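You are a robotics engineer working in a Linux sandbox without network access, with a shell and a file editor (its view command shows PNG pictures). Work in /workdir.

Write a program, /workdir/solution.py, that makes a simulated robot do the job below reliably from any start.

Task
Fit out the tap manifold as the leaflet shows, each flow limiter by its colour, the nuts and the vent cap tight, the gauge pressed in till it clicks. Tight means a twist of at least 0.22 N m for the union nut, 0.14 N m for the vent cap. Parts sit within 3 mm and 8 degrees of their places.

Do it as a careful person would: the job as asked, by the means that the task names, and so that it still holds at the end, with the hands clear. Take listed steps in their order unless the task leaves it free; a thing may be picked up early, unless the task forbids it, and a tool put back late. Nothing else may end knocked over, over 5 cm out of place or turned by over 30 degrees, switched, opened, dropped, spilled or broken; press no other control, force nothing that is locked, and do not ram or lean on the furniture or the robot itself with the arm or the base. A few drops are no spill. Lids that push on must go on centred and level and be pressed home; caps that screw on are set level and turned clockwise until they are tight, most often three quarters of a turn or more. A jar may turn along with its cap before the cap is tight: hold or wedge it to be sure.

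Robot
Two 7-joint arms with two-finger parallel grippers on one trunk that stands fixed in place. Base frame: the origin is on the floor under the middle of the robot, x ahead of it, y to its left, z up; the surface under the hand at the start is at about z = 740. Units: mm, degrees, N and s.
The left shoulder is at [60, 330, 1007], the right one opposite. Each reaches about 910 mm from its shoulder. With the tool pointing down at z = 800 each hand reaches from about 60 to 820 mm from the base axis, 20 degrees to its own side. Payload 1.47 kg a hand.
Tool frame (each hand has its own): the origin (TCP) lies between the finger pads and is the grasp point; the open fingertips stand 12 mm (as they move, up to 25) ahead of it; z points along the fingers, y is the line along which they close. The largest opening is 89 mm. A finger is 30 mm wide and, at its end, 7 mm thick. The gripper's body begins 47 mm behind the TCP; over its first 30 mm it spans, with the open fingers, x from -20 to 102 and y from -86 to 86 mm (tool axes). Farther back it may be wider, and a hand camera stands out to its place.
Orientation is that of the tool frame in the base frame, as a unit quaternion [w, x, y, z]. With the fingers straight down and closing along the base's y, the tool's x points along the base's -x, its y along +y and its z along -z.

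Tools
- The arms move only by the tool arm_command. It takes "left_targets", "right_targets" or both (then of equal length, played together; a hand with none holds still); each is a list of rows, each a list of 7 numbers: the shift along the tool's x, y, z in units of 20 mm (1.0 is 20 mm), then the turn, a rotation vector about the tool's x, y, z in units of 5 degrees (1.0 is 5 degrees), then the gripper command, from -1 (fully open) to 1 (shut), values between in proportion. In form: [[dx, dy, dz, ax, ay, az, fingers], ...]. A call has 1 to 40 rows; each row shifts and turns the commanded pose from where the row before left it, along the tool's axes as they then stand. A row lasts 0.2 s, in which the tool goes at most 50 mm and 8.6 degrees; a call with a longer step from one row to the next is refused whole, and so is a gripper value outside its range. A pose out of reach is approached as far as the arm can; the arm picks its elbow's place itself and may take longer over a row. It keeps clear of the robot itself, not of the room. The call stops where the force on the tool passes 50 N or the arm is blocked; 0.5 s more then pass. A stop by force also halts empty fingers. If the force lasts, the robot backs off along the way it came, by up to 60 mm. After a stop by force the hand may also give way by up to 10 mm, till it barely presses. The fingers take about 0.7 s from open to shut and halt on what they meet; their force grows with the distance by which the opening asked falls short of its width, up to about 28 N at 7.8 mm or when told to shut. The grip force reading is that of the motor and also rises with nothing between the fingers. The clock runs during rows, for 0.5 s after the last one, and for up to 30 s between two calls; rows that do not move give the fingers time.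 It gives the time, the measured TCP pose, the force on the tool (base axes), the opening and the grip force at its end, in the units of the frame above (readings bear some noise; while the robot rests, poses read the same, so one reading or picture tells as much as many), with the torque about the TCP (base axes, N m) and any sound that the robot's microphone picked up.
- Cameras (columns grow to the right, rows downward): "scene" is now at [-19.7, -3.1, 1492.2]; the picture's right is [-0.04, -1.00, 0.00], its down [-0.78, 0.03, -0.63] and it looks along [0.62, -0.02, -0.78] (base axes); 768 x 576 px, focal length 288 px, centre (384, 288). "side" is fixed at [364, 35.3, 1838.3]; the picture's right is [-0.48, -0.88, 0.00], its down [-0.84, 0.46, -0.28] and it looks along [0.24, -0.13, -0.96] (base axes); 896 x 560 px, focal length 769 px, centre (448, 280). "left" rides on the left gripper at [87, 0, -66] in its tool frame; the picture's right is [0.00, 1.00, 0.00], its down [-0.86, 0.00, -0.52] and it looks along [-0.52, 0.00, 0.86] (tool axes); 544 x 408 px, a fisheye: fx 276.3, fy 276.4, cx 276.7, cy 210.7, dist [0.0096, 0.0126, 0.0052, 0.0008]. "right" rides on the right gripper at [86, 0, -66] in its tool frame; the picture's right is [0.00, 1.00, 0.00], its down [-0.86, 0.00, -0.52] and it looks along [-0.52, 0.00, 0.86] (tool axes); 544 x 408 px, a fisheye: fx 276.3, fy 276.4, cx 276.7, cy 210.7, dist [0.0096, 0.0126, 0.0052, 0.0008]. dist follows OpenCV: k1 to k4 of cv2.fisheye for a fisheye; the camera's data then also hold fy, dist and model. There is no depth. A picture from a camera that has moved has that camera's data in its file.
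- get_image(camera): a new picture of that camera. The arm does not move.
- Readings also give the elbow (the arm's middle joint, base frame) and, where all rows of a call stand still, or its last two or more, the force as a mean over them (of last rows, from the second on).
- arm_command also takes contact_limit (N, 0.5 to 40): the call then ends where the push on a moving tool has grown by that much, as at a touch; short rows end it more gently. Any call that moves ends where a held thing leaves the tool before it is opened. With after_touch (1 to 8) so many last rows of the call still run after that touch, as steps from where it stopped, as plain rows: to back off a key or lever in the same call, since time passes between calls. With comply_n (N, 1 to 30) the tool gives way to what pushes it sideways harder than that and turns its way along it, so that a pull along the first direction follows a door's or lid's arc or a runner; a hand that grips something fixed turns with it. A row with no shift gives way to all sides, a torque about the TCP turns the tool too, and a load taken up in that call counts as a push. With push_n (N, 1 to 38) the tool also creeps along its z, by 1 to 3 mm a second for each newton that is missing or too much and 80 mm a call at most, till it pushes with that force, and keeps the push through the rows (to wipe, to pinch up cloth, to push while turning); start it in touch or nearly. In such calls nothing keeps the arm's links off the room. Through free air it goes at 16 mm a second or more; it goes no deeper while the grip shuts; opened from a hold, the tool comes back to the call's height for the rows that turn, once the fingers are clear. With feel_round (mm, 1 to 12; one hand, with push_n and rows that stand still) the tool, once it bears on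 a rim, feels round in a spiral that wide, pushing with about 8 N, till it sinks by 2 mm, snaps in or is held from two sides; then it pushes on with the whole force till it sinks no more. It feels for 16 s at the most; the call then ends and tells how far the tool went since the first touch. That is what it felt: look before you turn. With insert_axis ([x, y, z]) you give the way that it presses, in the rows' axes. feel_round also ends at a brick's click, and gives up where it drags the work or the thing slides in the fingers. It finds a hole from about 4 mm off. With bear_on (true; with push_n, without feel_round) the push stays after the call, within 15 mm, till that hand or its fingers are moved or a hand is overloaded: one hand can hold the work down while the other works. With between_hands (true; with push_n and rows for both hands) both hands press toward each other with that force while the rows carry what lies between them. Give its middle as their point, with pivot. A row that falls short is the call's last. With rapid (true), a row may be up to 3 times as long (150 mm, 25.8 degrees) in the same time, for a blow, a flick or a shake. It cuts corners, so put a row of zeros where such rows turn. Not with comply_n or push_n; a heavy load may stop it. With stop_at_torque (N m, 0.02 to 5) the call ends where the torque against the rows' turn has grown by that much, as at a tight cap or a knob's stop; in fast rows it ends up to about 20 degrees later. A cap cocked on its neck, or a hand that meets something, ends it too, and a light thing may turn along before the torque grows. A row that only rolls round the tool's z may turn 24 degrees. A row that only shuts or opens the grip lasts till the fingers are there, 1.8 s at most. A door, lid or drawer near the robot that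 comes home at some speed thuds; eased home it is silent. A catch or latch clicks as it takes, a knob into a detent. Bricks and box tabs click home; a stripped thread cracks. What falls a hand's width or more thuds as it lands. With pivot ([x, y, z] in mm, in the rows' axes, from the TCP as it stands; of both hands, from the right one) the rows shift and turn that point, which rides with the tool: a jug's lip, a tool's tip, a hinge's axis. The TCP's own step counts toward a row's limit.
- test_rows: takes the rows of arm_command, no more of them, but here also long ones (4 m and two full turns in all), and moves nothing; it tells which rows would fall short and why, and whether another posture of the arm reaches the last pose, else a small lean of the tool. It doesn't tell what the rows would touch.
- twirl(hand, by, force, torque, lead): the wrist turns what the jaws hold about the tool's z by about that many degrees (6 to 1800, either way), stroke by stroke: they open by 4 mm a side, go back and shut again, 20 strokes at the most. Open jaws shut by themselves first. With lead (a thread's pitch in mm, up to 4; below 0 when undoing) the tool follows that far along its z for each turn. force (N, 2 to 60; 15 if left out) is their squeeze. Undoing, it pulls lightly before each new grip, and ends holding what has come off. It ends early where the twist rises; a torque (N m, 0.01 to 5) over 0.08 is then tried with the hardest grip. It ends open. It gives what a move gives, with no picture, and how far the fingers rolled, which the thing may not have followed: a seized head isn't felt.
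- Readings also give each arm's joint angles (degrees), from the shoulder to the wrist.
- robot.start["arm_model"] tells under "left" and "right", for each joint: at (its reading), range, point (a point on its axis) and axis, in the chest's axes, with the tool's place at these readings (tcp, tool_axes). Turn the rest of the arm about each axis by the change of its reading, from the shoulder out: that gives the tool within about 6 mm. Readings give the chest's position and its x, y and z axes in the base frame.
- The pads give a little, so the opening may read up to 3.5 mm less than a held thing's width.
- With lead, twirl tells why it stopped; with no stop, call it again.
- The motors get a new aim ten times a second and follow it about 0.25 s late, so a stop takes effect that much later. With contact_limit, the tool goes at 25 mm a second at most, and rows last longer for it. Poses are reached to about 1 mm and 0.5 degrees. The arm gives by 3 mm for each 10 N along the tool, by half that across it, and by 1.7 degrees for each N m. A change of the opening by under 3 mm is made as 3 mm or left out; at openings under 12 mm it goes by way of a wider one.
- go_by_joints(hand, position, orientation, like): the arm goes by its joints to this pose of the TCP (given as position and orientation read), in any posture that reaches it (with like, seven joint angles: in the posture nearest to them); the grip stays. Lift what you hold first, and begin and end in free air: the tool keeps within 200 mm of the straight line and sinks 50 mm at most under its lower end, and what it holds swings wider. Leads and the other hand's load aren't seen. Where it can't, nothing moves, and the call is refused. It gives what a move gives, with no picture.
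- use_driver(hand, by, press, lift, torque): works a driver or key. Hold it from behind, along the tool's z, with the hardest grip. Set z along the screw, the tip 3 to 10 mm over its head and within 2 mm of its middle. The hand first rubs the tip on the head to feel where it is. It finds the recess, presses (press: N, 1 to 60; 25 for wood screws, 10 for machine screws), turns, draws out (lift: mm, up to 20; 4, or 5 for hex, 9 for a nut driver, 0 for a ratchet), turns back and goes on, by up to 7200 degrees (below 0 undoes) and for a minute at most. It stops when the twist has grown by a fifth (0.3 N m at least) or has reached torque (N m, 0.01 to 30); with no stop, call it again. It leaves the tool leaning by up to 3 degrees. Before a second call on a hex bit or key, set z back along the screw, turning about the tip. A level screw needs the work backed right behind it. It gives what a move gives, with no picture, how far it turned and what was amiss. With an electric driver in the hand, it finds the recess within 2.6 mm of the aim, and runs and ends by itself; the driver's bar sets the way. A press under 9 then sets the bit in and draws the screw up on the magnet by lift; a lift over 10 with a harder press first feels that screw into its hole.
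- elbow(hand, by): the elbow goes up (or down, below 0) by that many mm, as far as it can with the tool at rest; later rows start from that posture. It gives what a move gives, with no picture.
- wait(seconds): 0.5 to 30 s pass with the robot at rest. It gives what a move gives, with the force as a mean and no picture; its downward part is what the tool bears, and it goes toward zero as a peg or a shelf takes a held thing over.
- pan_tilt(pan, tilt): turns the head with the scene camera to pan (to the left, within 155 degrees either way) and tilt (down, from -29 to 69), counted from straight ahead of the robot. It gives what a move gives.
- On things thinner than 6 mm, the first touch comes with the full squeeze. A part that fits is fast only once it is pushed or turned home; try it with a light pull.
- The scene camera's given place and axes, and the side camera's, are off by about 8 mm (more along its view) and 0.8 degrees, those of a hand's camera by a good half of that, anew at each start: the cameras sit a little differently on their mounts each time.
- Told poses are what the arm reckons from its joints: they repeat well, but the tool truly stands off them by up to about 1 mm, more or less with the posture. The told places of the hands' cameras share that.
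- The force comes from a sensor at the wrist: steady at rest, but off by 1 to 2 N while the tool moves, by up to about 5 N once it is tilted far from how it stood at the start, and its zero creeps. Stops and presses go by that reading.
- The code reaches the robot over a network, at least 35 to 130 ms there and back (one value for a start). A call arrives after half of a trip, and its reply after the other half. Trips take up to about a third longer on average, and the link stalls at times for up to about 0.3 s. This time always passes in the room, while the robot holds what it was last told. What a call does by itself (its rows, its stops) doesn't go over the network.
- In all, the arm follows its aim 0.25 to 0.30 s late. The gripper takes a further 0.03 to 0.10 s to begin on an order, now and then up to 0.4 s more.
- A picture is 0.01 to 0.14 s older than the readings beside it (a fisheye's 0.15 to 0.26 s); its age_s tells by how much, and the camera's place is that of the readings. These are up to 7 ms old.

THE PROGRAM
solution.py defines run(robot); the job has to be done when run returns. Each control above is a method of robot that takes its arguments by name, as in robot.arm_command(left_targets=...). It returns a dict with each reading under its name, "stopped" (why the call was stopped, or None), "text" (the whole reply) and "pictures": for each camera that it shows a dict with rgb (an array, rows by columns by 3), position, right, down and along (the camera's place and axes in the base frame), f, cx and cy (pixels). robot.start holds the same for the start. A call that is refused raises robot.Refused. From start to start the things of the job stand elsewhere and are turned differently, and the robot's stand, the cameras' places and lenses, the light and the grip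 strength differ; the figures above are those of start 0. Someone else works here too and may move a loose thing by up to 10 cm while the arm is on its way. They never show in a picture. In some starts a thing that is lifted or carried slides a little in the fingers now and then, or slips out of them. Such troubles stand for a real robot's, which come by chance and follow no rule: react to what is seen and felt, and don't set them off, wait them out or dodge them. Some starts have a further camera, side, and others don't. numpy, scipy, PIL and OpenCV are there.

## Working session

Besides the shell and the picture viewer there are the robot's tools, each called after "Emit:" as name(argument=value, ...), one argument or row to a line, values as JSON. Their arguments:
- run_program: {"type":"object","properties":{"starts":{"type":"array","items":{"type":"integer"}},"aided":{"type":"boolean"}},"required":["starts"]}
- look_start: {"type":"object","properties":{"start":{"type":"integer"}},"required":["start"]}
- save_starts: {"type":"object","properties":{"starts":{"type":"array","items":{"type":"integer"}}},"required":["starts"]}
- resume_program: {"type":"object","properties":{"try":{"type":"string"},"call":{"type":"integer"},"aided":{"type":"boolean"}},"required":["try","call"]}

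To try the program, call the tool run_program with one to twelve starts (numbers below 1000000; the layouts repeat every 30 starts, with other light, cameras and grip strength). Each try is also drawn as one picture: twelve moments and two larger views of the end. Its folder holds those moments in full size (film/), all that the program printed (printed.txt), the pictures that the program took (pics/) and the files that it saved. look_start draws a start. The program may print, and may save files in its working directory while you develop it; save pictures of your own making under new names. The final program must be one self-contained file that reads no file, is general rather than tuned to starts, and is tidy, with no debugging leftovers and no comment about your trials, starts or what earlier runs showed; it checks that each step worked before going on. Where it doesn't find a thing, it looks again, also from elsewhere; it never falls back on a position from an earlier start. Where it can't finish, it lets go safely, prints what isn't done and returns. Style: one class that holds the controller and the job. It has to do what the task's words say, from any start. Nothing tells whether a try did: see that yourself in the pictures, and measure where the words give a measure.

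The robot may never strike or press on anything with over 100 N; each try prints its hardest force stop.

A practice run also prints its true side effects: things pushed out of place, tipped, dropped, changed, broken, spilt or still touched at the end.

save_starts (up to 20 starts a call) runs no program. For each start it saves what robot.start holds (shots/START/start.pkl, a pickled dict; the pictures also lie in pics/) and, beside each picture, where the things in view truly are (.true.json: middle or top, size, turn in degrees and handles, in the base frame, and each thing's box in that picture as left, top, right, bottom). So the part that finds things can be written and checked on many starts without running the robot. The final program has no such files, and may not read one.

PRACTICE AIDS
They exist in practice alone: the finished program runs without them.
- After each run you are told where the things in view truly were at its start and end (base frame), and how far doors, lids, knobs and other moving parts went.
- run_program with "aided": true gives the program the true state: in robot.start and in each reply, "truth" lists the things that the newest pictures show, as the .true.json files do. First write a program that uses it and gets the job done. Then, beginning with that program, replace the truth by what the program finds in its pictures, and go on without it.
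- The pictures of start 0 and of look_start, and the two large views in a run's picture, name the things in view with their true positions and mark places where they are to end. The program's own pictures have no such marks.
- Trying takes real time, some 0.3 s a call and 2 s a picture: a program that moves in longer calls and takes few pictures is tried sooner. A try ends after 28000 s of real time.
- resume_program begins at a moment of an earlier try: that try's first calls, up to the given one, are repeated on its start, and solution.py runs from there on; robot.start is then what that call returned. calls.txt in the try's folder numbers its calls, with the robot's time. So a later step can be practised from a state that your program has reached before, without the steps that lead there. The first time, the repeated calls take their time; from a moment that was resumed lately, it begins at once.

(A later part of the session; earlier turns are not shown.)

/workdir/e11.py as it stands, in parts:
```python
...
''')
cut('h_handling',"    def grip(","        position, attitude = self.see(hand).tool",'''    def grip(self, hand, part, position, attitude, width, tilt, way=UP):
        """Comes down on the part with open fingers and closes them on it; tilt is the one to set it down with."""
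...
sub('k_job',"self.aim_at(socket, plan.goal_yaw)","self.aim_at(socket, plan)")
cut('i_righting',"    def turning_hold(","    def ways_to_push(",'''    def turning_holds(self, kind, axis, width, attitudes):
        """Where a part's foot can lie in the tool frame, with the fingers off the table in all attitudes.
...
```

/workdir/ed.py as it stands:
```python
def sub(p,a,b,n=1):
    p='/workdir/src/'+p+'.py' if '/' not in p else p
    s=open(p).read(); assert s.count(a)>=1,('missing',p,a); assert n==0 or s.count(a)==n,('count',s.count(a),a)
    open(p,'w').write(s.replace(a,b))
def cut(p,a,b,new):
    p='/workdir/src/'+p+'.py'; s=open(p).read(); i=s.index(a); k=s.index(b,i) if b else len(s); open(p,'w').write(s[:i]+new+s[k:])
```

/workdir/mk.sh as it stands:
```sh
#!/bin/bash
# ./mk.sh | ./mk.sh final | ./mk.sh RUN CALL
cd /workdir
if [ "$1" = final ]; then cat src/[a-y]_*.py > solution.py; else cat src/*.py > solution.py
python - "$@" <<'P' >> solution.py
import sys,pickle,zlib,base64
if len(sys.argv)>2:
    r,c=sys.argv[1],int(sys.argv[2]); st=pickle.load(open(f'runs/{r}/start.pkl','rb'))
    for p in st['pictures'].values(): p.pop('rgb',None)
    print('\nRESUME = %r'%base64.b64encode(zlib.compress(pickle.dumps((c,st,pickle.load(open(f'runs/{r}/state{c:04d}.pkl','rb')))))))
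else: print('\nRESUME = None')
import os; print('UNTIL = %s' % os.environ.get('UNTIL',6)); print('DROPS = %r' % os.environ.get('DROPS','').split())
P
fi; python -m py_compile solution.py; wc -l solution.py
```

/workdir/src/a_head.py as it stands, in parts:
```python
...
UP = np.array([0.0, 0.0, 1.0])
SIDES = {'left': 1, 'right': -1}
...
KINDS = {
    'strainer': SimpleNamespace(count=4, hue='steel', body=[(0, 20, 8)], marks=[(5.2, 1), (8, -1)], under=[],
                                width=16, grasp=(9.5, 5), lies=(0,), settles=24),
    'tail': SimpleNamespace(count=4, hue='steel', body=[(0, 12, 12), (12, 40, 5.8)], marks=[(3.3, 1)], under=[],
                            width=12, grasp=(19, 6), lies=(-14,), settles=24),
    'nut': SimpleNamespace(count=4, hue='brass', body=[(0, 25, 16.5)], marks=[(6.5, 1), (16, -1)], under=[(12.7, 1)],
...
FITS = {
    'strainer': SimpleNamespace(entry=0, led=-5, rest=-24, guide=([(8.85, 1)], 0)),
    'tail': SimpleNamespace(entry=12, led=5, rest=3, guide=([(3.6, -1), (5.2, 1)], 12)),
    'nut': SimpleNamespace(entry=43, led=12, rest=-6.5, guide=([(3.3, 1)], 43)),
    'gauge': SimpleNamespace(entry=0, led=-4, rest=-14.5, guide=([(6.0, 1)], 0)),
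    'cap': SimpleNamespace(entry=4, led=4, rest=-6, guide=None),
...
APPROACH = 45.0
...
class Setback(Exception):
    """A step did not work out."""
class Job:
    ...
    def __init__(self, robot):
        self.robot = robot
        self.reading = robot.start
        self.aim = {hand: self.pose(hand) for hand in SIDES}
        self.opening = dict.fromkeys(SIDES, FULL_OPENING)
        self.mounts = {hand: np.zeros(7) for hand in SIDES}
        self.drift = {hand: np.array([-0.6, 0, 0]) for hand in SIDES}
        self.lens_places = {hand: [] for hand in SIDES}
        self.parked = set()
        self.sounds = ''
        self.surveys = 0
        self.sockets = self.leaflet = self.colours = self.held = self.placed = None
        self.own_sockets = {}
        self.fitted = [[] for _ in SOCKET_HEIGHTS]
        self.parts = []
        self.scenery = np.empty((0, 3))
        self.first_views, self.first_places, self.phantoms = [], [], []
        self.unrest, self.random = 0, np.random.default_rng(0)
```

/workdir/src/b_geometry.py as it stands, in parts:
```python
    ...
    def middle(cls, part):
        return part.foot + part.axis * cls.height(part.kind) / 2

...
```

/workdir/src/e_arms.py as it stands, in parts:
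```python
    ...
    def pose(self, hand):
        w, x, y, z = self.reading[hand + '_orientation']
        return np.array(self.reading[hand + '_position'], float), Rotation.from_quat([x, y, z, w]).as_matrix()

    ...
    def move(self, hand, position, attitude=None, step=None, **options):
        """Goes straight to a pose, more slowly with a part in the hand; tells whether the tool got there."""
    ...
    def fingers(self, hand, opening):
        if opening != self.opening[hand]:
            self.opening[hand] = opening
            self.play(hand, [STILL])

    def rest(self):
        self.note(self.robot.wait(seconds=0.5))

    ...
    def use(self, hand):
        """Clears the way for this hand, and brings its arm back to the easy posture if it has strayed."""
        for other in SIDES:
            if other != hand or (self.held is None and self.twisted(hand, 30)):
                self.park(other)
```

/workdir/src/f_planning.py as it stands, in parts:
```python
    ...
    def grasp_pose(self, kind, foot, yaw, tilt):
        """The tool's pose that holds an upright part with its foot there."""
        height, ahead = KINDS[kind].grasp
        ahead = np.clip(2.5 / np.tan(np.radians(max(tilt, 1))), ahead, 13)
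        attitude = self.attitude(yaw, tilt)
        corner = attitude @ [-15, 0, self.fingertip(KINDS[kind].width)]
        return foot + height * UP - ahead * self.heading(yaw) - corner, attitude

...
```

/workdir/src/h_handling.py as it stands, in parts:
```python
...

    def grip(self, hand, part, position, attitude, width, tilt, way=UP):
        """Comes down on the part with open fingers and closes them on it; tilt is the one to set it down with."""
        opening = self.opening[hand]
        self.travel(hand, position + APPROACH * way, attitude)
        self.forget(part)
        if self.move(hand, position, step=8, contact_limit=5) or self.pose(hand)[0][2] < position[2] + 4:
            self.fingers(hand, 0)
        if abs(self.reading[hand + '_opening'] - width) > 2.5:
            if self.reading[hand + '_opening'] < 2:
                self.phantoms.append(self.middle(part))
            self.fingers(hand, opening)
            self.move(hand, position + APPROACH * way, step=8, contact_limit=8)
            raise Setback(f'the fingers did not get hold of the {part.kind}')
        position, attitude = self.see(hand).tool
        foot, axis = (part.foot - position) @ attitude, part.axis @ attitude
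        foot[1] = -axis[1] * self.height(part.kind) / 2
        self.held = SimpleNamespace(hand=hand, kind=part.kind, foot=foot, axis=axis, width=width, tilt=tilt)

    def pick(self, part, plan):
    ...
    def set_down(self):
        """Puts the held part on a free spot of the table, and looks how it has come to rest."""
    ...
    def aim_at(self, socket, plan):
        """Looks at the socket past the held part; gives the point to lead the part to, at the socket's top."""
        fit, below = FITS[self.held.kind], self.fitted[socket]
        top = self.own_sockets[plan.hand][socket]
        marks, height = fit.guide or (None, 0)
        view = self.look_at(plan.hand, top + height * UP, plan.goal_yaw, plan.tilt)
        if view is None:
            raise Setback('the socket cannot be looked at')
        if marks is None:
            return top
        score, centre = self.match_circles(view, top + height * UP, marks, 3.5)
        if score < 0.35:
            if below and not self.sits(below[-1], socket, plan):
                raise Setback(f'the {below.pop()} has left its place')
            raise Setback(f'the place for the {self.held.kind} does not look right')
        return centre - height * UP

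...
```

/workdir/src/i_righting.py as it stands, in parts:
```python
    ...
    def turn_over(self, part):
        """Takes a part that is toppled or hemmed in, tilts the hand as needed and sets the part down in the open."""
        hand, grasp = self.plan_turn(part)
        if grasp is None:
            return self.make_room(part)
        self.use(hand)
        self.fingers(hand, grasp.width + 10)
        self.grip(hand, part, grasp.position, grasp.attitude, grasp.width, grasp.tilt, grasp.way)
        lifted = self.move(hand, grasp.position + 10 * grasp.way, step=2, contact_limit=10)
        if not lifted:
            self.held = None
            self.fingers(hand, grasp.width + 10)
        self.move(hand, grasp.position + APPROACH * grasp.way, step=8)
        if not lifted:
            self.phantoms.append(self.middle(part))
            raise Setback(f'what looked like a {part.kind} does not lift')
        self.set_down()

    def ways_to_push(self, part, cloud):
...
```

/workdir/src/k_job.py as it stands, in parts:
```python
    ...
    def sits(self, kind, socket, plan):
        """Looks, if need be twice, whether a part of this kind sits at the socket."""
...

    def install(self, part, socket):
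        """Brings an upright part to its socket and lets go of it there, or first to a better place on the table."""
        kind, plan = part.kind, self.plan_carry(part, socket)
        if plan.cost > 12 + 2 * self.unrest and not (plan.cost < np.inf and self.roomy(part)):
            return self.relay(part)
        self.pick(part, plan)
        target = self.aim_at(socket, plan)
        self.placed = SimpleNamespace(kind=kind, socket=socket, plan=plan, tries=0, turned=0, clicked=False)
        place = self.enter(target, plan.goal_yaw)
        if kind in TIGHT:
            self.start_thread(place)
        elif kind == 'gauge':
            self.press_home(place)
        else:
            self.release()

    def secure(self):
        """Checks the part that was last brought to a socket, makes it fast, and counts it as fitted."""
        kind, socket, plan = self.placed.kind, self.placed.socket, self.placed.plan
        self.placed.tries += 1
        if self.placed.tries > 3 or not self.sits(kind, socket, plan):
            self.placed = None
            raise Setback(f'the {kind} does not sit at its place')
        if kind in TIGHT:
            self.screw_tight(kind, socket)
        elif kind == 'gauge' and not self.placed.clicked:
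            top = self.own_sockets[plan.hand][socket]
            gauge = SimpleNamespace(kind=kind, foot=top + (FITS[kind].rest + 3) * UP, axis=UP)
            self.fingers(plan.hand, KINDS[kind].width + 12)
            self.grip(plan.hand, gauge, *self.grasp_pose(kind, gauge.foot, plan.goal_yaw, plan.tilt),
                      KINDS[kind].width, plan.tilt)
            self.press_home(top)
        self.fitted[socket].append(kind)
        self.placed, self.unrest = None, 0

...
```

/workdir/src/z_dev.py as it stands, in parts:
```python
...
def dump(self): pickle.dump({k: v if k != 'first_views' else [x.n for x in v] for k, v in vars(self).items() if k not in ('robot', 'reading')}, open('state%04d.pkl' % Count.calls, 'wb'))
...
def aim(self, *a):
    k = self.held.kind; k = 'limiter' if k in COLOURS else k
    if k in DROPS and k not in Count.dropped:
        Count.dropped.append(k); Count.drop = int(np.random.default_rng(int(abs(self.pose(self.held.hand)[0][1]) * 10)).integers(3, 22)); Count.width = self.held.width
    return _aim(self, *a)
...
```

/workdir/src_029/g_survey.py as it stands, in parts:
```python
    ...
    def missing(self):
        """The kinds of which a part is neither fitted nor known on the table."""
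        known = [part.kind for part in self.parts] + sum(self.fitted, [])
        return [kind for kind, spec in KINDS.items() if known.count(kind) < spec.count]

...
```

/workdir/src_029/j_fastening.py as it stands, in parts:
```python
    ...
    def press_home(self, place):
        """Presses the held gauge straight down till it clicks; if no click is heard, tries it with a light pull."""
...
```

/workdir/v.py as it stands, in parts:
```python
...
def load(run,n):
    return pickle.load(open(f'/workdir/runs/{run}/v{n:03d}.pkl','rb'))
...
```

```bash
cd /workdir && cat src/e_arms.py src/f_planning.py src/j_fastening.py
```

```text
    # ---------------------------------------------------------------- the arms

    def pose(self, hand):
        w, x, y, z = self.reading[hand + '_orientation']
        return np.array(self.reading[hand + '_position'], float), Rotation.from_quat([x, y, z, w]).as_matrix()

    def force(self, hand):
        return np.array(self.reading[hand + '_contact_force'], float)

    def bearing(self, hand, point):
        """The direction from the hand's shoulder to the point."""
        shoulder = np.add(self.robot.start['arm_model'][hand]['point'][0], self.robot.start['chest position'])
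        return self.azimuth(point - shoulder)

    def posture(self, hand, position, attitude):
        """Joint angles for this pose with the elbow up and little twist in the arm; None where out of reach."""
        model = self.robot.start['arm_model'][hand]
        position = position - np.array(self.robot.start['chest position'])
        anchors, axes = np.array(model['point']), np.array(model['axis'])
        joints = np.array([-SIDES[hand] * self.bearing(hand, position), 15, 0, 115, 0, 30, 0])
        twists = 5.0 * np.eye(7)[[2, 4]]
        for _ in range(40):
            turn, shift, points, directions = np.eye(3), np.zeros(3), [], []
            for anchor, axis, angle in zip(anchors, axes, np.radians(joints - model['at'])):
                points.append(turn @ anchor + shift)
                directions.append(turn @ axis)
                step = cv2.Rodrigues(axis * angle)[0]
                turn, shift = turn @ step, shift + turn @ (anchor - step @ anchor)
            tcp = turn @ model['tcp'] + shift
            miss = np.append(position - tcp, 200 * cv2.Rodrigues(attitude @ model['tool_axes'] @ turn.T)[0])
            jacobian = np.vstack([np.cross(directions, tcp - points).T, 200 * np.transpose(directions), twists])
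            change = np.degrees(np.linalg.solve(jacobian.T @ jacobian + 4 * np.eye(7),
                                                jacobian.T @ np.append(miss, -twists @ np.radians(joints))))
            joints += change / max(1, abs(change).max() / 20)
            if abs(change).max() < 0.3:
                break
        low, high = np.transpose(model['range'])
        easy = (joints > low + 8).all() and (joints < high - 8).all() and joints[3] > 48
        return joints if easy and np.linalg.norm(miss) < 2 else None

    def note(self, reading):
        self.reading = reading
        self.sounds += ' '.join(line for line in reading['text'].splitlines() if line.startswith('heard'))

    def play(self, hand, steps, **options):
        """Plays steps (shift in mm, turn in degrees, in tool axes); tells whether they ran to their end."""
        self.parked.discard(hand)
        grip = 1 - 2 * self.opening[hand] / FULL_OPENING
        rows = [[*map(float, np.divide(shift, 20)), *map(float, np.divide(turn, 5)), float(grip)] for shift, turn in steps]
        for first in range(0, len(rows), 40):
            self.note(self.robot.arm_command(**{hand + '_targets': rows[first:first + 40]}, **options))
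            lost = self.held is not None and not self.holding()
            if lost or self.reading['stopped']:
                self.aim[hand] = self.pose(hand)
                if lost:
                    raise Setback(f'the {self.held.kind} slipped in the fingers')
                return False
        return True

    def move(self, hand, position, attitude=None, step=None, **options):
        """Goes straight to a pose, more slowly with a part in the hand; tells whether the tool got there."""
        step = step or (45 if self.held is None else 22)
        start, axes = self.aim[hand]
        attitude = axes if attitude is None else attitude
        turn = Rotation.from_matrix(axes.T @ attitude).as_rotvec(degrees=True)
        count = int(np.ceil(max(np.linalg.norm(position - start) / step, np.linalg.norm(turn) / 8, 1)))
        steps = [((position - start) / count @ axes @ cv2.Rodrigues(np.radians(turn) * row / count)[0], turn / count)
                 for row in range(count)]
        if not self.play(hand, steps, **options):
            return 'left the tool' in self.reading['stopped'] and self.move(hand, position, attitude, step, **options)
        distance, (reached, turned) = np.linalg.norm(position - start), self.pose(hand)
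        arrived = np.linalg.norm(reached - position) < 4 + 0.01 * distance + 0.4 * np.linalg.norm(self.force(hand))
        if not arrived and np.linalg.norm(self.force(hand)) > 12:
            self.play(hand, [((reached - position) @ attitude / count, (0, 0, 0))] * count)
        trust = min(1.0, distance / 150 + np.linalg.norm(turn) / 30) if arrived else 1.0
        self.aim[hand] = position + trust * (reached - position), turned if trust > 0.5 else attitude
        return arrived

    def rise(self, hand, by, **options):
        return self.move(hand, self.aim[hand][0] + by * UP, **options)

    def swing(self, hand, centre, angle, rise=0.0, step=7.0, **options):
        """Turns the tool about the vertical through the centre; tells whether it ran to the end."""
        position, attitude = self.aim[hand]
        pivot = np.append(centre[:2], position[2])
        count = int(np.ceil(abs(angle) / step))
        vertical = UP @ attitude
        if not self.play(hand, [(vertical * rise / count, vertical * angle / count)] * count,
                         pivot=[float(value) for value in (pivot - position) @ attitude], **options):
            return False
        turn = self.about_vertical(angle)
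        self.aim[hand] = pivot + turn @ (position - pivot) + rise * UP, turn @ attitude
        return True

    def fingers(self, hand, opening):
        if opening != self.opening[hand]:
            self.opening[hand] = opening
            self.play(hand, [STILL])

    def rest(self):
        self.note(self.robot.wait(seconds=0.5))

    def see(self, hand):
        """A view of the hand's camera, with the tool's pose by the camera's place, which is the steadier reading."""
        self.rest()
        view = self.make_view(hand, self.robot.get_image(camera=hand)['pictures'][hand])
        position, attitude = self.pose(hand)
        self.lens_places[hand].append((view.told[0] - position) @ attitude)
        view.tool = self.aim[hand] = view.told[0] - attitude @ np.mean(self.lens_places[hand], 0), attitude
        return view

    def parking(self, hand):
        position = np.array([400.0, 470.0 * SIDES[hand], TABLE + 260])
        return position, self.attitude(self.bearing(hand, position), 10)

    def twisted(self, hand, limit):
        """Whether the arm has strayed from its easy posture by more than the limit."""
        easy = self.posture(hand, *self.pose(hand))
        return easy is None or abs(easy - self.reading[hand + '_joint angles']).max() > limit

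    def unwind(self, hand):
        """Goes by the joints to the parking place, in the easy posture."""
        position, attitude = self.parking(hand)
        x, y, z, w = map(float, Rotation.from_matrix(attitude).as_quat())
        for _ in range(3):
            try:
                self.note(self.robot.go_by_joints(hand=hand, position=position.tolist(), orientation=[w, x, y, z],
                                                  like=self.posture(hand, position, attitude).tolist()))
                break
            except self.robot.Refused:
                self.rise(hand, 70)
        self.aim[hand] = self.pose(hand)

    def park(self, hand):
        if hand not in self.parked:
            self.travel(hand, *self.parking(hand))
            if self.twisted(hand, 15):
                self.unwind(hand)
            self.parked.add(hand)

    def use(self, hand):
        """Clears the way for this hand, and brings its arm back to the easy posture if it has strayed."""
        for other in SIDES:
            if other != hand or (self.held is None and self.twisted(hand, 30)):
                self.park(other)

    # ---------------------------------------------------------------- keeping clear

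    def skin(self, body, foot, axes=np.eye(3)):
        """Points on the surface of a turned body."""
        rings = [self.circle(radius, int(radius * 1.3) + 4) + height * UP
                 for bottom, top, radius in body for height in np.linspace(bottom, top, int((top - bottom) / 7) + 2)]
        return foot + np.vstack(rings) @ axes.T

    def outside(self, part):
        return self.skin(KINDS[part.kind].body, part.foot, self.frame(part.axis))

    def seat(self, kind, socket):
        """Where the foot of this kind comes to rest at the socket."""
        return self.sockets[socket] + FITS[kind].rest * UP

    def obstacles(self, but=None):
        """Points on all that the hands must not meet; but names a part or a socket to leave out."""
        clouds = [self.scenery]
        if self.leaflet is not None:
            across, up = np.meshgrid(np.linspace(-0.5, 0.5, 43) * LEAFLET_WIDTH, np.linspace(0, LEAFLET_LENGTH, 31))
            sheet = self.on_leaflet(self.leaflet, across.ravel(), up.ravel())
            clouds += [sheet, sheet * [1, 1, 0] + (TABLE + 4) * UP]
        if self.sockets is not None:
            middle = np.append(self.sockets.mean(0)[:2], TABLE)
            for half_length, half_width, heights in ((208, 46, [PLATE_HEIGHT]), (196, 18, [12, 20, 28, 36, 43])):
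                along, across, height = np.meshgrid(np.linspace(-half_length, half_length, 70),
                                                    np.linspace(-half_width, half_width, half_width // 4), heights)
                clouds.append(middle + np.stack([along, across, height], -1).reshape(-1, 3)
                              @ np.vstack([self.manifold_axes(), UP]))
            for socket, top in enumerate(self.sockets):
                if socket != but:
                    clouds.append(self.skin([(-32, -15, 15.5), (-15, 0, 12.5)], top))
                    clouds += [self.skin(KINDS[kind].body, self.seat(kind, socket)) for kind in self.fitted[socket]]
            if self.placed is not None and self.held is None and self.placed.socket != but:
                clouds.append(self.skin(KINDS[self.placed.kind].body, self.seat(self.placed.kind, self.placed.socket) + 4 * UP))
        clouds += [self.outside(part) for part in self.parts if part is not but]
        return np.vstack(clouds)

    def clearance(self, cloud, position, attitude, opening, laden=False):
        """The least distance from the hand, and from what it holds if laden, to the cloud; 30 at the most."""
        boxes = self.gripper_boxes(opening)
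        heights = position[2] - TABLE + (boxes * (UP @ attitude)).min(1).sum(1)
        over_table = min(heights[:4].min() + 7, heights[4:].min() - 6)
        if laden and self.held is not None:
            load = self.outside(self.held)
            boxes = np.vstack([boxes, [[load.min(0), load.max(0)]]])
        near = (cloud - position) @ attitude
        near = near[((near > boxes.min((0, 1)) - 30) & (near < boxes.max((0, 1)) + 30)).all(1)]
        beyond = abs(near[:, None] - boxes.mean(1)) - (boxes[:, 1] - boxes[:, 0]) / 2
        distances = np.linalg.norm(np.maximum(beyond, 0), axis=-1) + np.minimum(beyond.max(-1), 0)
        return distances.min(initial=min(30, over_table))

    def stopover(self, hand, *poses):
        """A pose between two that lets the wrist roll the right way round, with the fingers down; None if not needed."""
        bearings = np.array([self.bearing(hand, position) for position, _ in poses])
        rolls = ([self.azimuth(attitude[:, 1]) for _, attitude in poses] - bearings + 270) % 360 - 180
        tilts = np.degrees(np.arcsin([attitude[2, 0] for _, attitude in poses]))
        if np.ptp(rolls) > 60 and np.ptp(tilts) > 30 and tilts.max() > 35:
            roll = rolls[tilts.argmax()]
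        elif np.ptp(bearings + rolls) > 140:
            roll = rolls.mean()
        else:
            return None
        position = np.clip(np.mean([position for position, _ in poses], 0), (400, -500, TABLE + 130), (600, 500, np.inf))
        return position, self.attitude(self.bearing(hand, position) + roll, 5)

    def travel(self, hand, position, attitude):
        """Goes up, across at the lowest level that is clear, and down to the pose."""
        while stopover := self.stopover(hand, self.aim[hand], (position, attitude)):
            self.travel(hand, *stopover)
        cloud, opening = self.obstacles(), self.reading[hand + '_opening']
        start, axes = self.aim[hand]
        turn = Rotation.from_matrix(axes.T @ attitude).as_rotvec()

        def clear(path):
            for leg, (begin, end) in enumerate(zip(path, path[1:])):
                for share in np.linspace(0, 1, int(max(np.linalg.norm(end - begin) / 20, np.linalg.norm(turn) / 0.15)) + 2):
                    turned = axes @ cv2.Rodrigues(turn * (1 if leg else share))[0]
                    if self.clearance(cloud, begin + share * (end - begin), turned, opening, laden=True) < 9:
                        return False
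            return True

        def go(point, turned, slack):
            if not self.move(hand, point, turned) and (
                    self.reading['stopped'] or np.linalg.norm(self.pose(hand)[0] - point) > slack):
                raise Setback(f'the {hand} hand did not get through')

        detour = (min(start[0], position[0], 600), (start[1] + position[1]) / 2)
        paths = [np.array([(*start[:2], max(start[2], level)), *[(*corner, level) for corner in corners],
                           (*position[:2], max(position[2], level))])
                 for corners in ([], [detour]) for level in np.arange(min(start[2], position[2], TABLE + 200), TABLE + 215, 12)]
        path = next(filter(clear, paths), paths[-1])
        if path[0, 2] > start[2] + 1:
            go(path[0], axes, 15)
        for corner in path[1:]:
            go(corner, attitude, 25)
        if path[-1, 2] > position[2] + 1 or np.linalg.norm(self.aim[hand][0] - position) > 8:
            go(position, attitude, 0)

    def grasp_pose(self, kind, foot, yaw, tilt):
        """The tool's pose that holds an upright part with its foot there."""
        height, ahead = KINDS[kind].grasp
        ahead = np.clip(2.5 / np.tan(np.radians(max(tilt, 1))), ahead, 13)
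        attitude = self.attitude(yaw, tilt)
        corner = attitude @ [-15, 0, self.fingertip(KINDS[kind].width)]
        return foot + height * UP - ahead * self.heading(yaw) - corner, attitude

    def awkwardness(self, hand, cloud, position, attitude, opening, way=UP):
        """What a pose costs for its twist of the arm and its lack of room; infinite where it cannot be used.

        The room counts also on the way in: from above, and for the last stretch against the direction given."""
        room = self.clearance(cloud, position, attitude, opening)
        wrist = position - 250 * attitude[:, 2]
        joints = self.posture(hand, position, attitude) if room > 1 and wrist[0] > TRUNK else None
        if joints is None or self.posture(hand, np.append(position[:2], TABLE + 160), attitude) is None:
            return np.inf
        for height in range(9, 120, 9):
            if room > 1:
                place = position + way * min(height, APPROACH) + UP * max(height - APPROACH, 0)
                room = min(room, self.clearance(cloud[cloud[:, 2] > place[2] - 60], place, attitude, opening))
        return np.inf if room <= 1 else ((max(0, 9 - room) / 3) ** 2 + (np.hypot(joints[2], joints[4]) / 45) ** 2
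                                         + (max(0, 65 - joints[3]) / 15) ** 2 + self.unrest * self.random.random())

    def best_yaw(self, hand, kind, foot, tilt, cloud):
        """The cheapest way to hold the part there at this tilt, as (cost, yaw)."""
        best = (np.inf, None)
        for off in sorted(range(-84, 85, 12), key=abs):
            if (off / 50) ** 2 < best[0]:
                yaw = self.bearing(hand, foot) + off
                pose = self.grasp_pose(kind, foot, yaw, tilt)
                cost = (off / 50) ** 2 + self.awkwardness(hand, cloud, *pose, KINDS[kind].width + 12)
                best = min(best, (cost, yaw), key=lambda choice: choice[0])
        return best

    def plan_carry(self, part, socket=None):
        """The hand, the tilt and the yaws to take an upright part, and to bring it to the socket if one is given."""
        source, target = self.obstacles(but=part), self.obstacles(but=socket)
        best = SimpleNamespace(cost=np.inf)
        for hand, tilt in itertools.product(SIDES, (15, 5, 25, 32, 39, 46)):
            cost, goal_yaw = ((tilt - 15) / 15) ** 2, None
            if cost < best.cost and socket is not None:
                goal = self.sockets[socket] + FITS[part.kind].led * UP
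                there, goal_yaw = self.best_yaw(hand, part.kind, goal, tilt, target)
                cost += there
            if cost < best.cost:
                here, yaw = self.best_yaw(hand, part.kind, part.foot, tilt, source)
                if cost + here < best.cost:
                    best = SimpleNamespace(cost=cost + here, hand=hand, tilt=tilt, yaw=yaw, goal_yaw=goal_yaw)
        return best

    def free_spots(self, cloud):
        """Bare places on the table before the manifold, the roomiest first."""
        spots = self.grid((470, 0, TABLE), 270, 30).reshape(-1, 3)
        spots = spots[abs(spots[:, 0] - 470) < 100]
        cloud = cloud[cloud[:, 0] < 700]
        room = np.array([self.apart(cloud, spot).min(initial=75) for spot in spots])
        return spots[np.argsort(0.02 * self.apart(spots, WORK_SPOT) - room)][:max(8, (room > 40).sum())]

    def plan_landing(self, hand, hold, cloud):
        """The cheapest spot and yaw to set down a part that is held so, as (cost, spot, yaw)."""
        best = (np.inf, None, None)
        for (rank, spot), off in itertools.product(enumerate(self.free_spots(cloud)), (0, 15, -15)):
            cost = rank / 25 + abs(off) / 30
            if cost < best[0]:
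                yaw = self.bearing(hand, spot) + off
                attitude = self.attitude(yaw, hold.tilt)
                position = self.resting(hold.kind, spot, attitude @ hold.axis) - attitude @ hold.foot
                cost += self.awkwardness(hand, cloud, position, attitude, hold.width + 10)
                best = min(best, (cost, spot, yaw), key=lambda choice: choice[0])
        return best

    def camera_pose(self, hand, place, yaw, tilt):
        """The tool's pose that puts its camera at this place."""
        start = self.robot.start
        w, x, y, z = start[hand + '_orientation']
        offset = Rotation.from_quat([x, y, z, w]).inv().apply(
            np.subtract(start['pictures'][hand]['position'], start[hand + '_position']))
        attitude = self.attitude(yaw, tilt)
        return place - attitude @ offset, attitude

    def look_at(self, hand, point, yaw, tilt, height=135):
        """A close view of the point from as nearly above as the hand gets; None if it gets nowhere near."""
        cloud, opening = self.obstacles(), self.reading[hand + '_opening']
        for ahead, extra in itertools.product((0, 25, -25, 50, -50), range(0, 151, 15)):
            back = (height + extra) * np.tan(np.radians(max(0, tilt - 27))) - ahead
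            pose = self.camera_pose(hand, point + (height + extra) * UP - back * self.heading(yaw), yaw, tilt)
            if self.clearance(cloud, *pose, opening, laden=True) > 12 and self.posture(hand, *pose) is not None:
                self.travel(hand, *pose)
                return self.see(hand)
        return None

    # ---------------------------------------------------------------- fastening

    def plan_strokes(self, kind, socket):
        """The hand, tilt, first yaw and length of the strokes that screw a part on at the socket."""
        cloud, foot = self.obstacles(but=socket), self.seat(kind, socket)
        best = SimpleNamespace(cost=np.inf)
        for hand, tilt in itertools.product(SIDES, (5, 15, 25, 35)):
            yaws = self.bearing(hand, foot) + np.arange(72, -73, -18)
            costs = [self.awkwardness(hand, cloud, *self.grasp_pose(kind, foot, yaw, tilt), KINDS[kind].width + 10)
                     for yaw in yaws]
            for span in (6, 4, 2):
                for first in range(len(yaws) - span):
                    cost = max(costs[first:first + span + 1]) + 12 / span + tilt / 20 + abs(first + span / 2 - 4) / 4
                    if cost < best.cost:
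                        best = SimpleNamespace(cost=cost, hand=hand, tilt=tilt, yaw=yaws[first], stroke=18 * span)
        if best.cost == np.inf:
            raise Setback(f'no hand can turn the {kind}')
        return best

    def twist(self, hand, centre):
        """The torque on the tool about the vertical through the centre."""
        lever = (self.pose(hand)[0] - centre) / 1000
        return self.reading[hand + '_wrist_torque'][2] + np.cross(lever, self.force(hand))[2]

    def tighten(self, hand, centre, zero, need):
        """Turns on in small steps till the twist, counted from the zero, is safely over the need; tells if it is."""
        for _ in range(14):
            self.swing(hand, centre, -2.5)
            if self.twist(hand, centre) - zero > need + TWIST_MARGIN:
                return True
        return False

    def start_thread(self, place):
        """Sets the held nut or cap on its thread, gives it a first turn and lets go."""
        foot = place + (FITS[self.held.kind].rest + THREAD_TURNS * THREAD_PITCH) * UP
        if self.held_foot()[2] > foot[2] + 3:
            self.lead(foot + 3 * UP, limit=4)
        self.lead(foot - 1.0 * UP, limit=6)
        self.swing(self.held.hand, foot, -30, rise=-0.3)
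        self.placed.turned = 30
        self.release()

    def screw_tight(self, kind, socket):
        """Turns the nut or cap down its thread, stroke by stroke, till it is tight."""
        plan = self.plan_strokes(kind, socket)
        hand, opening = plan.hand, KINDS[kind].width + 10
        foot = self.own_sockets[hand][socket] + (FITS[kind].rest + THREAD_TURNS * THREAD_PITCH) * UP
        self.use(hand)
        self.fingers(hand, opening)
        position, attitude = self.grasp_pose(kind, foot, plan.yaw, plan.tilt)
        self.travel(hand, position + 50 * UP, attitude)
        if not self.move(hand, position, step=10, contact_limit=6) and self.pose(hand)[0][2] > position[2] + 4:
            raise Setback(f'the fingers met something at the {kind}')
        placed, tight = self.placed, False
        while not tight and placed.turned < 360 * (THREAD_TURNS + 1 + placed.tries):
            start = position - min(placed.turned / 360, THREAD_TURNS) * THREAD_PITCH * UP
            self.move(hand, start, attitude)
            if np.linalg.norm(self.aim[hand][0] - start) > 1:
                self.move(hand, start, attitude)
            zero = self.twist(hand, foot)
            self.fingers(hand, 0)
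            if abs(self.reading[hand + '_opening'] - KINDS[kind].width) > 3:
                raise Setback(f'the {kind} is not on its thread')
            if not self.swing(hand, foot, -plan.stroke, rise=-0.3 - plan.stroke / 360 * THREAD_PITCH, step=6,
                              stop_at_torque=TIGHT[kind]):
                tight = self.tighten(hand, foot, zero, TIGHT[kind])
            twist = self.twist(hand, foot)
            placed.turned -= Rotation.from_matrix(self.pose(hand)[1] @ attitude.T).as_rotvec(degrees=True)[2]
            self.fingers(hand, opening)
            tight = tight and twist - self.twist(hand, foot) > TIGHT[kind] + TWIST_MARGIN / 2
        self.rise(hand, 50, step=15)
        if not tight or placed.turned < 360 * (THREAD_TURNS - 1):
            raise Setback(f'the {kind} did not run down its thread and get tight')

    def press_home(self, place):
        """Presses the held gauge straight down till it clicks; if no click is heard, tries it with a light pull."""
        hand = self.held.hand
        before, self.sounds = self.force(hand), ''
        while 'snap' not in self.sounds and 'click' not in self.sounds:
            push = self.force(hand) - before
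            if push[2] > 36 or self.held_foot()[2] < place[2] + FITS['gauge'].rest - 10:
                self.rise(hand, 0.3 * push[2], step=3)
                if self.rise(hand, 8, step=1, contact_limit=4):
                    raise Setback('the gauge did not click')
                break
            self.move(hand, self.aim[hand][0] + 0.12 * push * [1, 1, 0] - 1.5 * UP)
        self.placed.clicked = True
        self.release()
```

```bash
cd /workdir && ls runs | tail -20 && cat src/z_dev.py && cat sm.sh
```

```text
028_start69
029_start61
030_start61
031_start61
032_start73
032_start74
032_start75
032_start76
032_start78
032_start79
032_start93
032_start94
033_start26
033_start27
033_start28
033_start29
033_start30
033_start31
033_start32
033_start35


import pickle, functools, traceback
np.set_printoptions(suppress=True, precision=2, linewidth=250)
VERBOSE = False
LOG = open('log.txt', 'w', buffering=1)
class Count: drop = None; dropped = []; calls = 0; pics = 0; depth = 0
def fmt(v):
    if isinstance(v, np.ndarray): return 'R' if v.shape == (3, 3) else str(v.round(1)).replace('\n', '') if v.size < 20 else 'A'
    if isinstance(v, (float, np.floating)): return '%.2f' % v
    if isinstance(v, SimpleNamespace): return 'v%d' % v.n if hasattr(v, 'lens') else '{' + ' '.join(k + '=' + fmt(x) for k, x in vars(v).items()) + '}'
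    if isinstance(v, (list, tuple)): return '(' + ' '.join(map(fmt, v)) + ')' if len(v) < 8 else 'L%d' % len(v)
    return str(v)
def log(*a): LOG.write('#%d ' % Count.calls + '  ' * Count.depth + ' '.join(map(fmt, a)) + '\n')
def state(j, h):
    r = j.reading
    return 'e%s F%s T%s op%s %s%s' % ((j.pose(h)[0] - j.aim[h][0]).round(1), r[h + '_contact_force'], r[h + '_wrist_torque'], r[h + '_opening'], 'STOP' + r['stopped'].split('):')[-1][:70] if r['stopped'] else '', [l for l in r['text'].splitlines() if l.startswith('heard')] or '')
def wrap(name, mode):
    f = getattr(Job, name)
    @functools.wraps(f)
    def g(self, *a, **k):
        if mode == 'in': log(name, *a); Count.depth += 1
        try: out = f(self, *a, **k)
        except Setback as e:
            if mode == 'in': log('SETBACK', name, e)
            raise
        finally:
            if mode == 'in': Count.depth -= 1
        if mode == 'out': log(name, *a, '->', out)
        if mode == 'arm':
            h = a[0] if isinstance(a[0], str) else self.held.hand
            if (name != 'move' or not (out or k) or np.linalg.norm(self.force(h)) > 2.5) and (name != 'fingers' or a[1] == 0 or self.held is not None or np.linalg.norm(self.force(h)) > 2.5 or VERBOSE): log(name, *a, '->', out, self.pose(h)[0], state(self, h))
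        return out
    setattr(Job, name, g)
for n in 'install secure make_room pick relay set_down aim_at enter screw_tight start_thread search get_clear press_home release overview unwind read_leaflet turn_over grip examine'.split():
    if hasattr(Job, n): wrap(n, 'in')
for n in 'plan_carry plan_strokes plan_turn plan_push match_top sits confirm find_manifold find_leaflet leaflet_tints find_strays'.split(): wrap(n, 'out')
for n in 'lead swing move fingers'.split(): wrap(n, 'arm')
_see = Job.see
def see(self, hand):
    v = _see(self, hand); v.n = Count.pics
    pickle.dump({'pic': v.lens, 'last': {k: x for k, x in self.reading.items() if k not in ('pictures', 'truth')}, 'hand': hand, 'mount': self.mounts[hand], 'truth': self.robot.truth, 'held': self.held}, open('v%03d.pkl' % v.n, 'wb'))
    Count.pics += 1
    if self.held is not None and self.robot.truth:
        c = v.tool[0] + v.tool[1] @ (self.held.foot + self.held.axis * KINDS[self.held.kind].body[-1][1] / 2)
        t = min(self.robot.truth, key=lambda t: np.linalg.norm(c - t['centre']))
        if np.linalg.norm(c - t['centre']) < 25: log('TRUEHELD', v, t['name'], (t['centre'] - c) @ v.tool[1], 'tilt', t.get('tilt'))
    return v
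Job.see = see
_mc = Job.match_circles
def mc(self, view, centre, marks, *a, **k):
    out = _mc(self, view, centre, marks, *a, **k)
    if self.held is not None and marks != KINDS[self.held.kind].marks: log('circles', view, centre, '->', out[0], out[1] - centre)
    return out
Job.match_circles = mc
_cal = Job.calibrate
def cal(self, hand, views):
    _cal(self, hand, views); log('calibrate', hand, str(self.mounts[hand]), self.own_sockets[hand][[0, 5]])
Job.calibrate = cal
def dump(self): pickle.dump({k: v if k != 'first_views' else [x.n for x in v] for k, v in vars(self).items() if k not in ('robot', 'reading')}, open('state%04d.pkl' % Count.calls, 'wb'))
def stock(self): log('stock', len(self.scenery), 'missing', self.missing(), ' '.join('%s%s%.2f' % (p.kind[:3], p.foot[:2].round(1), getattr(p, 'score', 1)) for p in self.parts))
_gb = Job.get_bearings
def gb(self): _gb(self); stock(self); dump(self)
Job.get_bearings = gb
_se = Job.search
def se(self, *a): dump(self); _se(self, *a); stock(self)
Job.search = se
_to = Job.turn_over
def to(self, part): dump(self); _to(self, part)
Job.turn_over = to
_ex = Job.examine
def ex(self, part):
    n = Count.pics; _ex(self, part); mid = self.middle(part)
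    T = [t for t in self.robot.truth or [] if self.apart(t['centre'], mid) < 12]
    log('EXAMINED', part.kind, 'v%d-%d' % (n, Count.pics - 1), any(p is part for p in self.parts), mid, 'az %d el %d' % (self.azimuth(part.axis), np.degrees(np.arcsin(part.axis[2]))), *[(t['name'][:6], (mid - t['centre']), 'tilt', t['tilt']) for t in T])
Job.examine = ex
_inst = Job.install
def inst(self, *a):
    dump(self)
    return _inst(self, *a)
Job.install = inst
_enter = Job.enter
def enter(self, target, yaw, *a):
    c = Count.calls; out = _enter(self, target, yaw, *a); log('ENTERED', self.held.hand, self.held.kind, (out - target) @ self.about_vertical(yaw), 'calls', Count.calls - c, 'drift', self.drift[self.held.hand]); return out
Job.enter = enter
_tw = Job.tighten
for n in ('tighten',): wrap(n, 'out')
_ov = Job.overview
def ov(self):
    seen = {}
    _s = Job.see
    def s2(self, hand):
        v = _s(self, hand)
        for t in self.robot.truth or []:
            if t.get('tilt', 0) > 5 or 742 < t['foot_top_z'][0] < 790: seen[t['name'] + str(t['centre'])] = t
        return v
    Job.see = s2
    try: return _ov(self)
    finally:
        Job.see = _s
        for t in seen.values(): log('ODD', t)
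Job.overview = ov
_aim = Job.aim_at
def aim(self, *a):
    k = self.held.kind; k = 'limiter' if k in COLOURS else k
    if k in DROPS and k not in Count.dropped:
        Count.dropped.append(k); Count.drop = int(np.random.default_rng(int(abs(self.pose(self.held.hand)[0][1]) * 10)).integers(3, 22)); Count.width = self.held.width
    return _aim(self, *a)
_lead = Job.lead
def ld(self, *a, **k):
    Count.drop = None
    return _lead(self, *a, **k)
Job.lead = ld
_gc = Job.get_clear
def gc(self, *a):
    Count.drop = None
    return _gc(self, *a)
Job.get_clear = gc
Job.aim_at = aim
class Proxy:
    def __init__(s, r): s.r = r; s.start = r.start; s.Refused = r.Refused; s.truth = None
    def __getattr__(s, n):
        f = getattr(s.r, n)
        def g(**k):
            if n == 'arm_command' and Count.drop is not None:
                rows = k.get('left_targets') or k['right_targets']
                if Count.drop < len(rows):
                    rows += [[0, 0, 0, 0, 0, 0, 1] for _ in range(Count.drop + 5 - len(rows))]
                    for row in rows[Count.drop:Count.drop + 2]: row[6] = 1 - 2 * (Count.width + 7) / 89
                    del rows[40:]; Count.drop = None; log('FORCED DROP')
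                else: Count.drop -= len(rows) + 2; Count.drop = max(Count.drop, 0)
            Count.calls += 1; out = f(**k)
            if 'truth' in out: s.truth = out['truth']
            return out
        return g
def run(robot):
    proxy = Proxy(robot)
    try:
        if RESUME:
            import base64, zlib
            Count.calls, start, st = pickle.loads(zlib.decompress(base64.b64decode(RESUME)))
            now = dict(robot.start); proxy.start = start
            job = Job(proxy); vars(job).update(st); job.first_views = []
            if 'left_position' in now: job.reading = now
            else: job.rest()
            pickle.dump(start, open('start.pkl', 'wb'))
            _st = Job.steps; Job.steps = lambda s: _st(s)[:max(0, len(_st(s)) - 6 + UNTIL)]; job.fit_out()
            job.finish()
        else:
            pickle.dump(dict(robot.start), open('start.pkl', 'wb'))
            Job(proxy).run()
    except Exception:
        log(traceback.format_exc()); raise
#!/bin/bash
for r in runs/$1*; do echo "== $r $(ls -l --time-style=+%T $r/start.pkl $r/log.txt | awk '{print $6}' | tr '\n' ' ') $(tail -1 $r/log.txt | cut -c1-6)"; grep "EXAMINED\|SETBACK install\|SETBACK turn_over\|SETBACK search\|SETBACK overview\|ODD\|Error\|relay {\|sits.*False\|^#[0-9]* SETBACK" $r/log.txt | cut -c1-190; tail -2 $r/printed.txt | cut -c1-200; done
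```

```bash
cd /workdir && for s in 27 32; do echo == $s; grep -n "FORCED\|SETBACK\|sits\|^#[0-9]* install\|^#[0-9]* search" runs/033_start$s/log.txt | cut -c1-170 | head -32; ls runs/033_start$s/state* | head -12 | xargs -n1 basename | tr '\n' ' '; done
```

```text
== 27
13:#114 install {kind=strainer foot=[524.1   6.5 740. ] axis=[0. 0. 1.] score=0.84} 4
24:#127     FORCED DROP
25:#128     SETBACK enter the strainer slipped in the fingers
26:#128   SETBACK install the strainer slipped in the fingers
29:#137   sits strainer 4 {cost=0.00 hand=right tilt=15 yaw=35.94 goal_yaw=24.94} -> False
30:#137   SETBACK secure the strainer does not sit at its place
32:#140 search 0.18
39:#220 install {kind=strainer foot=[504.3 378.5 740. ] axis=[0. 0. 1.] score=0.83} 2
54:#243   sits strainer 2 {cost=1.04 hand=left tilt=15 yaw=6.23 goal_yaw=-20.69} -> True
55:#243 search 0.18
60:#317 install {kind=strainer foot=[500.7 221.  740. ] axis=[0. 0. 1.] score=0.81} 4
70:#330     SETBACK aim_at the place for the strainer does not look right
71:#330   SETBACK install the place for the strainer does not look right
78:#354 install {kind=strainer foot=[411.4 -88.4 740. ] axis=[0. 0. 1.]} 4
88:#366     SETBACK aim_at the place for the strainer does not look right
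89:#366   SETBACK install the place for the strainer does not look right
96:#386 install {kind=strainer foot=[440.9 150.4 740. ] axis=[0. 0. 1.]} 4
106:#399     SETBACK aim_at the place for the strainer does not look right
107:#399   SETBACK install the place for the strainer does not look right
114:#421 install {kind=strainer foot=[ 440.6 -118.7  740. ] axis=[0. 0. 1.]} 4
124:#433     SETBACK aim_at the place for the strainer does not look right
125:#433   SETBACK install the place for the strainer does not look right
133:#455 install {kind=strainer foot=[410.5 -89.8 740. ] axis=[0. 0. 1.]} 4
143:#467     SETBACK aim_at the place for the strainer does not look right
144:#467   SETBACK install the place for the strainer does not look right
151:#488 install {kind=strainer foot=[ 439.3 -119.8  740. ] axis=[0. 0. 1.]} 4
161:#500     SETBACK aim_at the place for the strainer does not look right
162:#500   SETBACK install the place for the strainer does not look right
169:#520 install {kind=strainer foot=[410. 150. 740.] axis=[0. 0. 1.]} 4
180:#535     SETBACK aim_at the place for the strainer does not look right
181:#535   SETBACK install the place for the strainer does not look right
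188:#554 install {kind=strainer foot=[ 440.1 -118.9  740. ] axis=[0. 0. 1.]} 4
state0108.pkl state0114.pkl state0140.pkl state0220.pkl state0243.pkl state0317.pkl state0354.pkl state0386.pkl state0421.pkl state0455.pkl state0488.pkl state0520.pkl == 32
17:#114 install {kind=strainer foot=[572.4 203.3 740. ] axis=[0. 0. 1.] score=0.85} 1
32:#134   sits strainer 1 {cost=0.00 hand=left tilt=15 yaw=-13.87 goal_yaw=-19.36} -> True
33:#134 install {kind=strainer foot=[454.  -10.8 740. ] axis=[0. 0. 1.] score=0.86} 4
49:#158   sits strainer 4 {cost=0.16 hand=right tilt=15 yaw=27.03 goal_yaw=21.10} -> True
50:#158 install {kind=strainer foot=[415.4   1.9 740. ] axis=[0. 0. 1.] score=0.81} 3
65:#179   sits strainer 3 {cost=0.00 hand=right tilt=15 yaw=43.06 goal_yaw=26.16} -> True
66:#179 install {kind=strainer foot=[406.7  99.1 740. ] axis=[0. 0. 1.] score=0.84} 2
81:#199   sits strainer 2 {cost=0.00 hand=right tilt=15 yaw=51.07 goal_yaw=30.82} -> True
82:#199 install {kind=green foot=[ 653.1 -299.3  740. ] axis=[0. 0. 1.] score=0.88} 4
93:#212     FORCED DROP
94:#213     SETBACK enter the green slipped in the fingers
95:#213   SETBACK install the green slipped in the fingers
98:#222   sits green 4 {cost=0.00 hand=right tilt=15 yaw=2.98 goal_yaw=21.10} -> False
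99:#222   SETBACK secure the green does not sit at its place
101:#225 search 0.18
108:#301 install {kind=orange foot=[ 577.9 -340.3  740. ] axis=[0. 0. 1.] score=0.87} 2
123:#324   sits orange 2 {cost=1.53 hand=right tilt=25 yaw=-25.12 goal_yaw=30.82} -> True
124:#324 search 0.18
132:#399 install {kind=green foot=[ 515.4 -167.2  740. ] axis=[0. 0. 1.] score=0.89} 4
147:#417     sits strainer 4 {cost=0.01 hand=right tilt=15 yaw=19.69 goal_yaw=21.10} -> False
148:#417     SETBACK aim_at the strainer has left its place
149:#417   SETBACK install the strainer has left its place
157:#439 search 0.12
166:#516 search 0.08
180:#617 search 0.05
state0108.pkl state0114.pkl state0134.pkl state0158.pkl state0179.pkl state0199.pkl state0225.pkl state0301.pkl state0324.pkl state0399.pkl state0439.pkl state0516.pkl 
```

```bash
cd /workdir && cp -r src src_033 && python - <<'E'
from ed import *
sub('h_handling','''    def grip(self, hand, part, position, attitude, width, tilt, way=UP):
        """Comes down on the part with open fingers and closes them on it; tilt is the one to set it down with."""
''','''    def grip(self, hand, part, position, attitude, width, tilt, way=UP, extra=0):
        """Comes down on the part with open fingers and closes them on it.

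        The tilt is the one to set it down with; extra is how much wider than the width it may prove to be."""
''')
sub('h_handling','''        if abs(self.reading[hand + '_opening'] - width) > 2.5:
            if self.reading[hand + '_opening'] < 2:
''','''        found = self.reading[hand + '_opening']
        if not -2.5 <= found - width <= 2.5 + extra:
            if found < 2:
''')
sub('h_handling','''        self.held = SimpleNamespace(hand=hand, kind=part.kind, foot=foot, axis=axis, width=width, tilt=tilt)
''','''        self.held = SimpleNamespace(hand=hand, kind=part.kind, foot=foot, axis=axis, tilt=tilt,
                                    width=found if extra else width)

    def lift_off(self, part, way=UP):
        """Lifts the part that was just gripped, gently at first; lets go again if it proves to be fast."""
        held, position = self.held, self.aim[self.held.hand][0]
        lifted = self.move(held.hand, position + 10 * way, step=2, contact_limit=10)
        if not lifted:
            self.held = None
            self.fingers(held.hand, held.width + 10)
        self.move(held.hand, position + APPROACH * way, step=8)
        if not lifted:
            self.phantoms.append(self.middle(part))
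            raise Setback(f'what looked like a loose {part.kind} does not lift')
''')
sub('i_righting','''        lifted = self.move(hand, grasp.position + 10 * grasp.way, step=2, contact_limit=10)
        if not lifted:
            self.held = None
            self.fingers(hand, grasp.width + 10)
        self.move(hand, grasp.position + APPROACH * grasp.way, step=8)
        if not lifted:
            self.phantoms.append(self.middle(part))
            raise Setback(f'what looked like a {part.kind} does not lift')
        self.set_down()
''','''        self.lift_off(part, grasp.way)
        self.set_down()
''')
sub('h_handling','''            if below and not self.sits(below[-1], socket, plan):
                raise Setback(f'the {below.pop()} has left its place')
''','''            if len(below) > 1:
                self.note_placed(below.pop(), socket, plan)
''')
sub('k_job','''    def install(self, part, socket):
''','''    def note_placed(self, kind, socket, plan):
        """Notes a part at its socket that has yet to be checked and made fast."""
        self.placed = SimpleNamespace(kind=kind, socket=socket, plan=plan, tries=0, turned=0, clicked=False)

    def install(self, part, socket):
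''')
sub('k_job','''        self.placed = SimpleNamespace(kind=kind, socket=socket, plan=plan, tries=0, turned=0, clicked=False)
        place =''','''        self.note_placed(kind, socket, plan)
        place =''')
sub('k_job','''    def secure(self):
''','''    def regrip(self, kind, socket, plan, height, extra=0):
        """Takes hold of a part at its socket, with its foot this high over the socket's top; gives the part."""
        part = SimpleNamespace(kind=kind, foot=self.own_sockets[plan.hand][socket] + height * UP, axis=UP)
        self.use(plan.hand)
        self.fingers(plan.hand, KINDS[kind].width + 12 + extra / 2)
        self.grip(plan.hand, part, *self.grasp_pose(kind, part.foot, plan.goal_yaw, plan.tilt), KINDS[kind].width,
                  plan.tilt, extra=extra)
        return part

    def secure(self):
''')
sub('k_job','''        """Checks the part that was last brought to a socket, makes it fast, and counts it as fitted."""
''','''        """Checks the part that was last brought to a socket, makes it fast, and counts it as fitted.

        If it does not sit there and is not known elsewhere, it may be stuck askew: the fingers feel for it."""
''')
sub('k_job','''            self.placed = None
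            raise Setback(f'the {kind} does not sit at its place')
''','''            self.placed = None
            if kind in self.missing():
                self.lift_off(self.regrip(kind, socket, plan, FITS[kind].led, extra=12))
            raise Setback(f'the {kind} did not sit at its place')
''')
sub('k_job','''            top = self.own_sockets[plan.hand][socket]
            gauge = SimpleNamespace(kind=kind, foot=top + (FITS[kind].rest + 3) * UP, axis=UP)
            self.fingers(plan.hand, KINDS[kind].width + 12)
            self.grip(plan.hand, gauge, *self.grasp_pose(kind, gauge.foot, plan.goal_yaw, plan.tilt),
                      KINDS[kind].width, plan.tilt)
            self.press_home(top)
''','''            self.regrip(kind, socket, plan, FITS[kind].rest + 3)
            self.press_home(self.own_sockets[plan.hand][socket])
''')
E
sed -n 100,125p runs/033_start27/calls.txt | cut -c1-120 | head -5; grep -n "^#1[23][0-9]" runs/033_start27/log.txt | cut -c1-200
```

```text
100 113.3 s arm_command
101 114.4 s wait
102 114.5 s get_image
103 116.4 s arm_command
104 117.5 s wait
19:#121       fingers right 0 -> None [522.3   4.3 777.4] e[-0.4 -0.8 -0. ] F[0.0, -0.2, 0.3] T[0.05, 0.02, 0.02] op16.1 
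20:#123   aim_at 4 {cost=0.00 hand=right tilt=15 yaw=35.94 goal_yaw=24.94}
21:#126     TRUEHELD v37 mesh strainer [-0.6 -0.3  0.1] tilt 1
22:#126     circles v37 [686.9 -38.8 815. ] -> 0.97 [-0.1 -0.1  0. ]
23:#126   enter [686.8 -38.9 815. ] 24.94
24:#127     FORCED DROP
25:#128     SETBACK enter the strainer slipped in the fingers
26:#128   SETBACK install the strainer slipped in the fingers
27:#128 get_clear the strainer slipped in the fingers
28:#131 secure
29:#137   sits strainer 4 {cost=0.00 hand=right tilt=15 yaw=35.94 goal_yaw=24.94} -> False
30:#137   SETBACK secure the strainer does not sit at its place
31:#137 get_clear the strainer does not sit at its place
```

```bash
cd /workdir && python - <<'E'
from ed import *
sub('z_dev','''            pickle.dump(start, open('start.pkl', 'wb'))
            _st''','''            if job.aim is None: job.rest(); job.aim = {h: job.pose(h) for h in SIDES}; job.opening = {h: job.reading[h + '_opening'] for h in SIDES}
            pickle.dump(start, open('start.pkl', 'wb'))
            _st''')
import pickle, numpy as np
from types import SimpleNamespace as S
def craft(run,frm,to,kind,socket,plan,foot):
    st=pickle.load(open(f'runs/{run}/state{frm:04d}.pkl','rb'))
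    st['parts']=[p for p in st['parts'] if np.linalg.norm(p.foot[:2]-foot)>5]
    st['placed']=S(kind=kind,socket=socket,plan=plan,tries=0,turned=0,clicked=False)
    st['aim']=None; st['parked']={'left'}
    pickle.dump(st,open(f'runs/{run}/state{to:04d}.pkl','wb'))
craft('033_start27',114,131,'strainer',4,S(cost=0,hand='right',tilt=15,yaw=35.9,goal_yaw=24.94),(524.1,6.5))
craft('033_start32',199,216,'green',4,S(cost=0,hand='right',tilt=15,yaw=3,goal_yaw=21.1),(653.1,-299.3))
E
grep -n "^#2[12][0-9]" runs/033_start32/log.txt | cut -c1-200 | tail -9; UNTIL=1 ./mk.sh 033_start27 131
```

```text
94:#213     SETBACK enter the green slipped in the fingers
95:#213   SETBACK install the green slipped in the fingers
96:#213 get_clear the green slipped in the fingers
97:#216 secure
98:#222   sits green 4 {cost=0.00 hand=right tilt=15 yaw=2.98 goal_yaw=21.10} -> False
99:#222   SETBACK secure the green does not sit at its place
100:#222 get_clear the green does not sit at its place
101:#225 search 0.18
102:#225   overview
1722 solution.py
```

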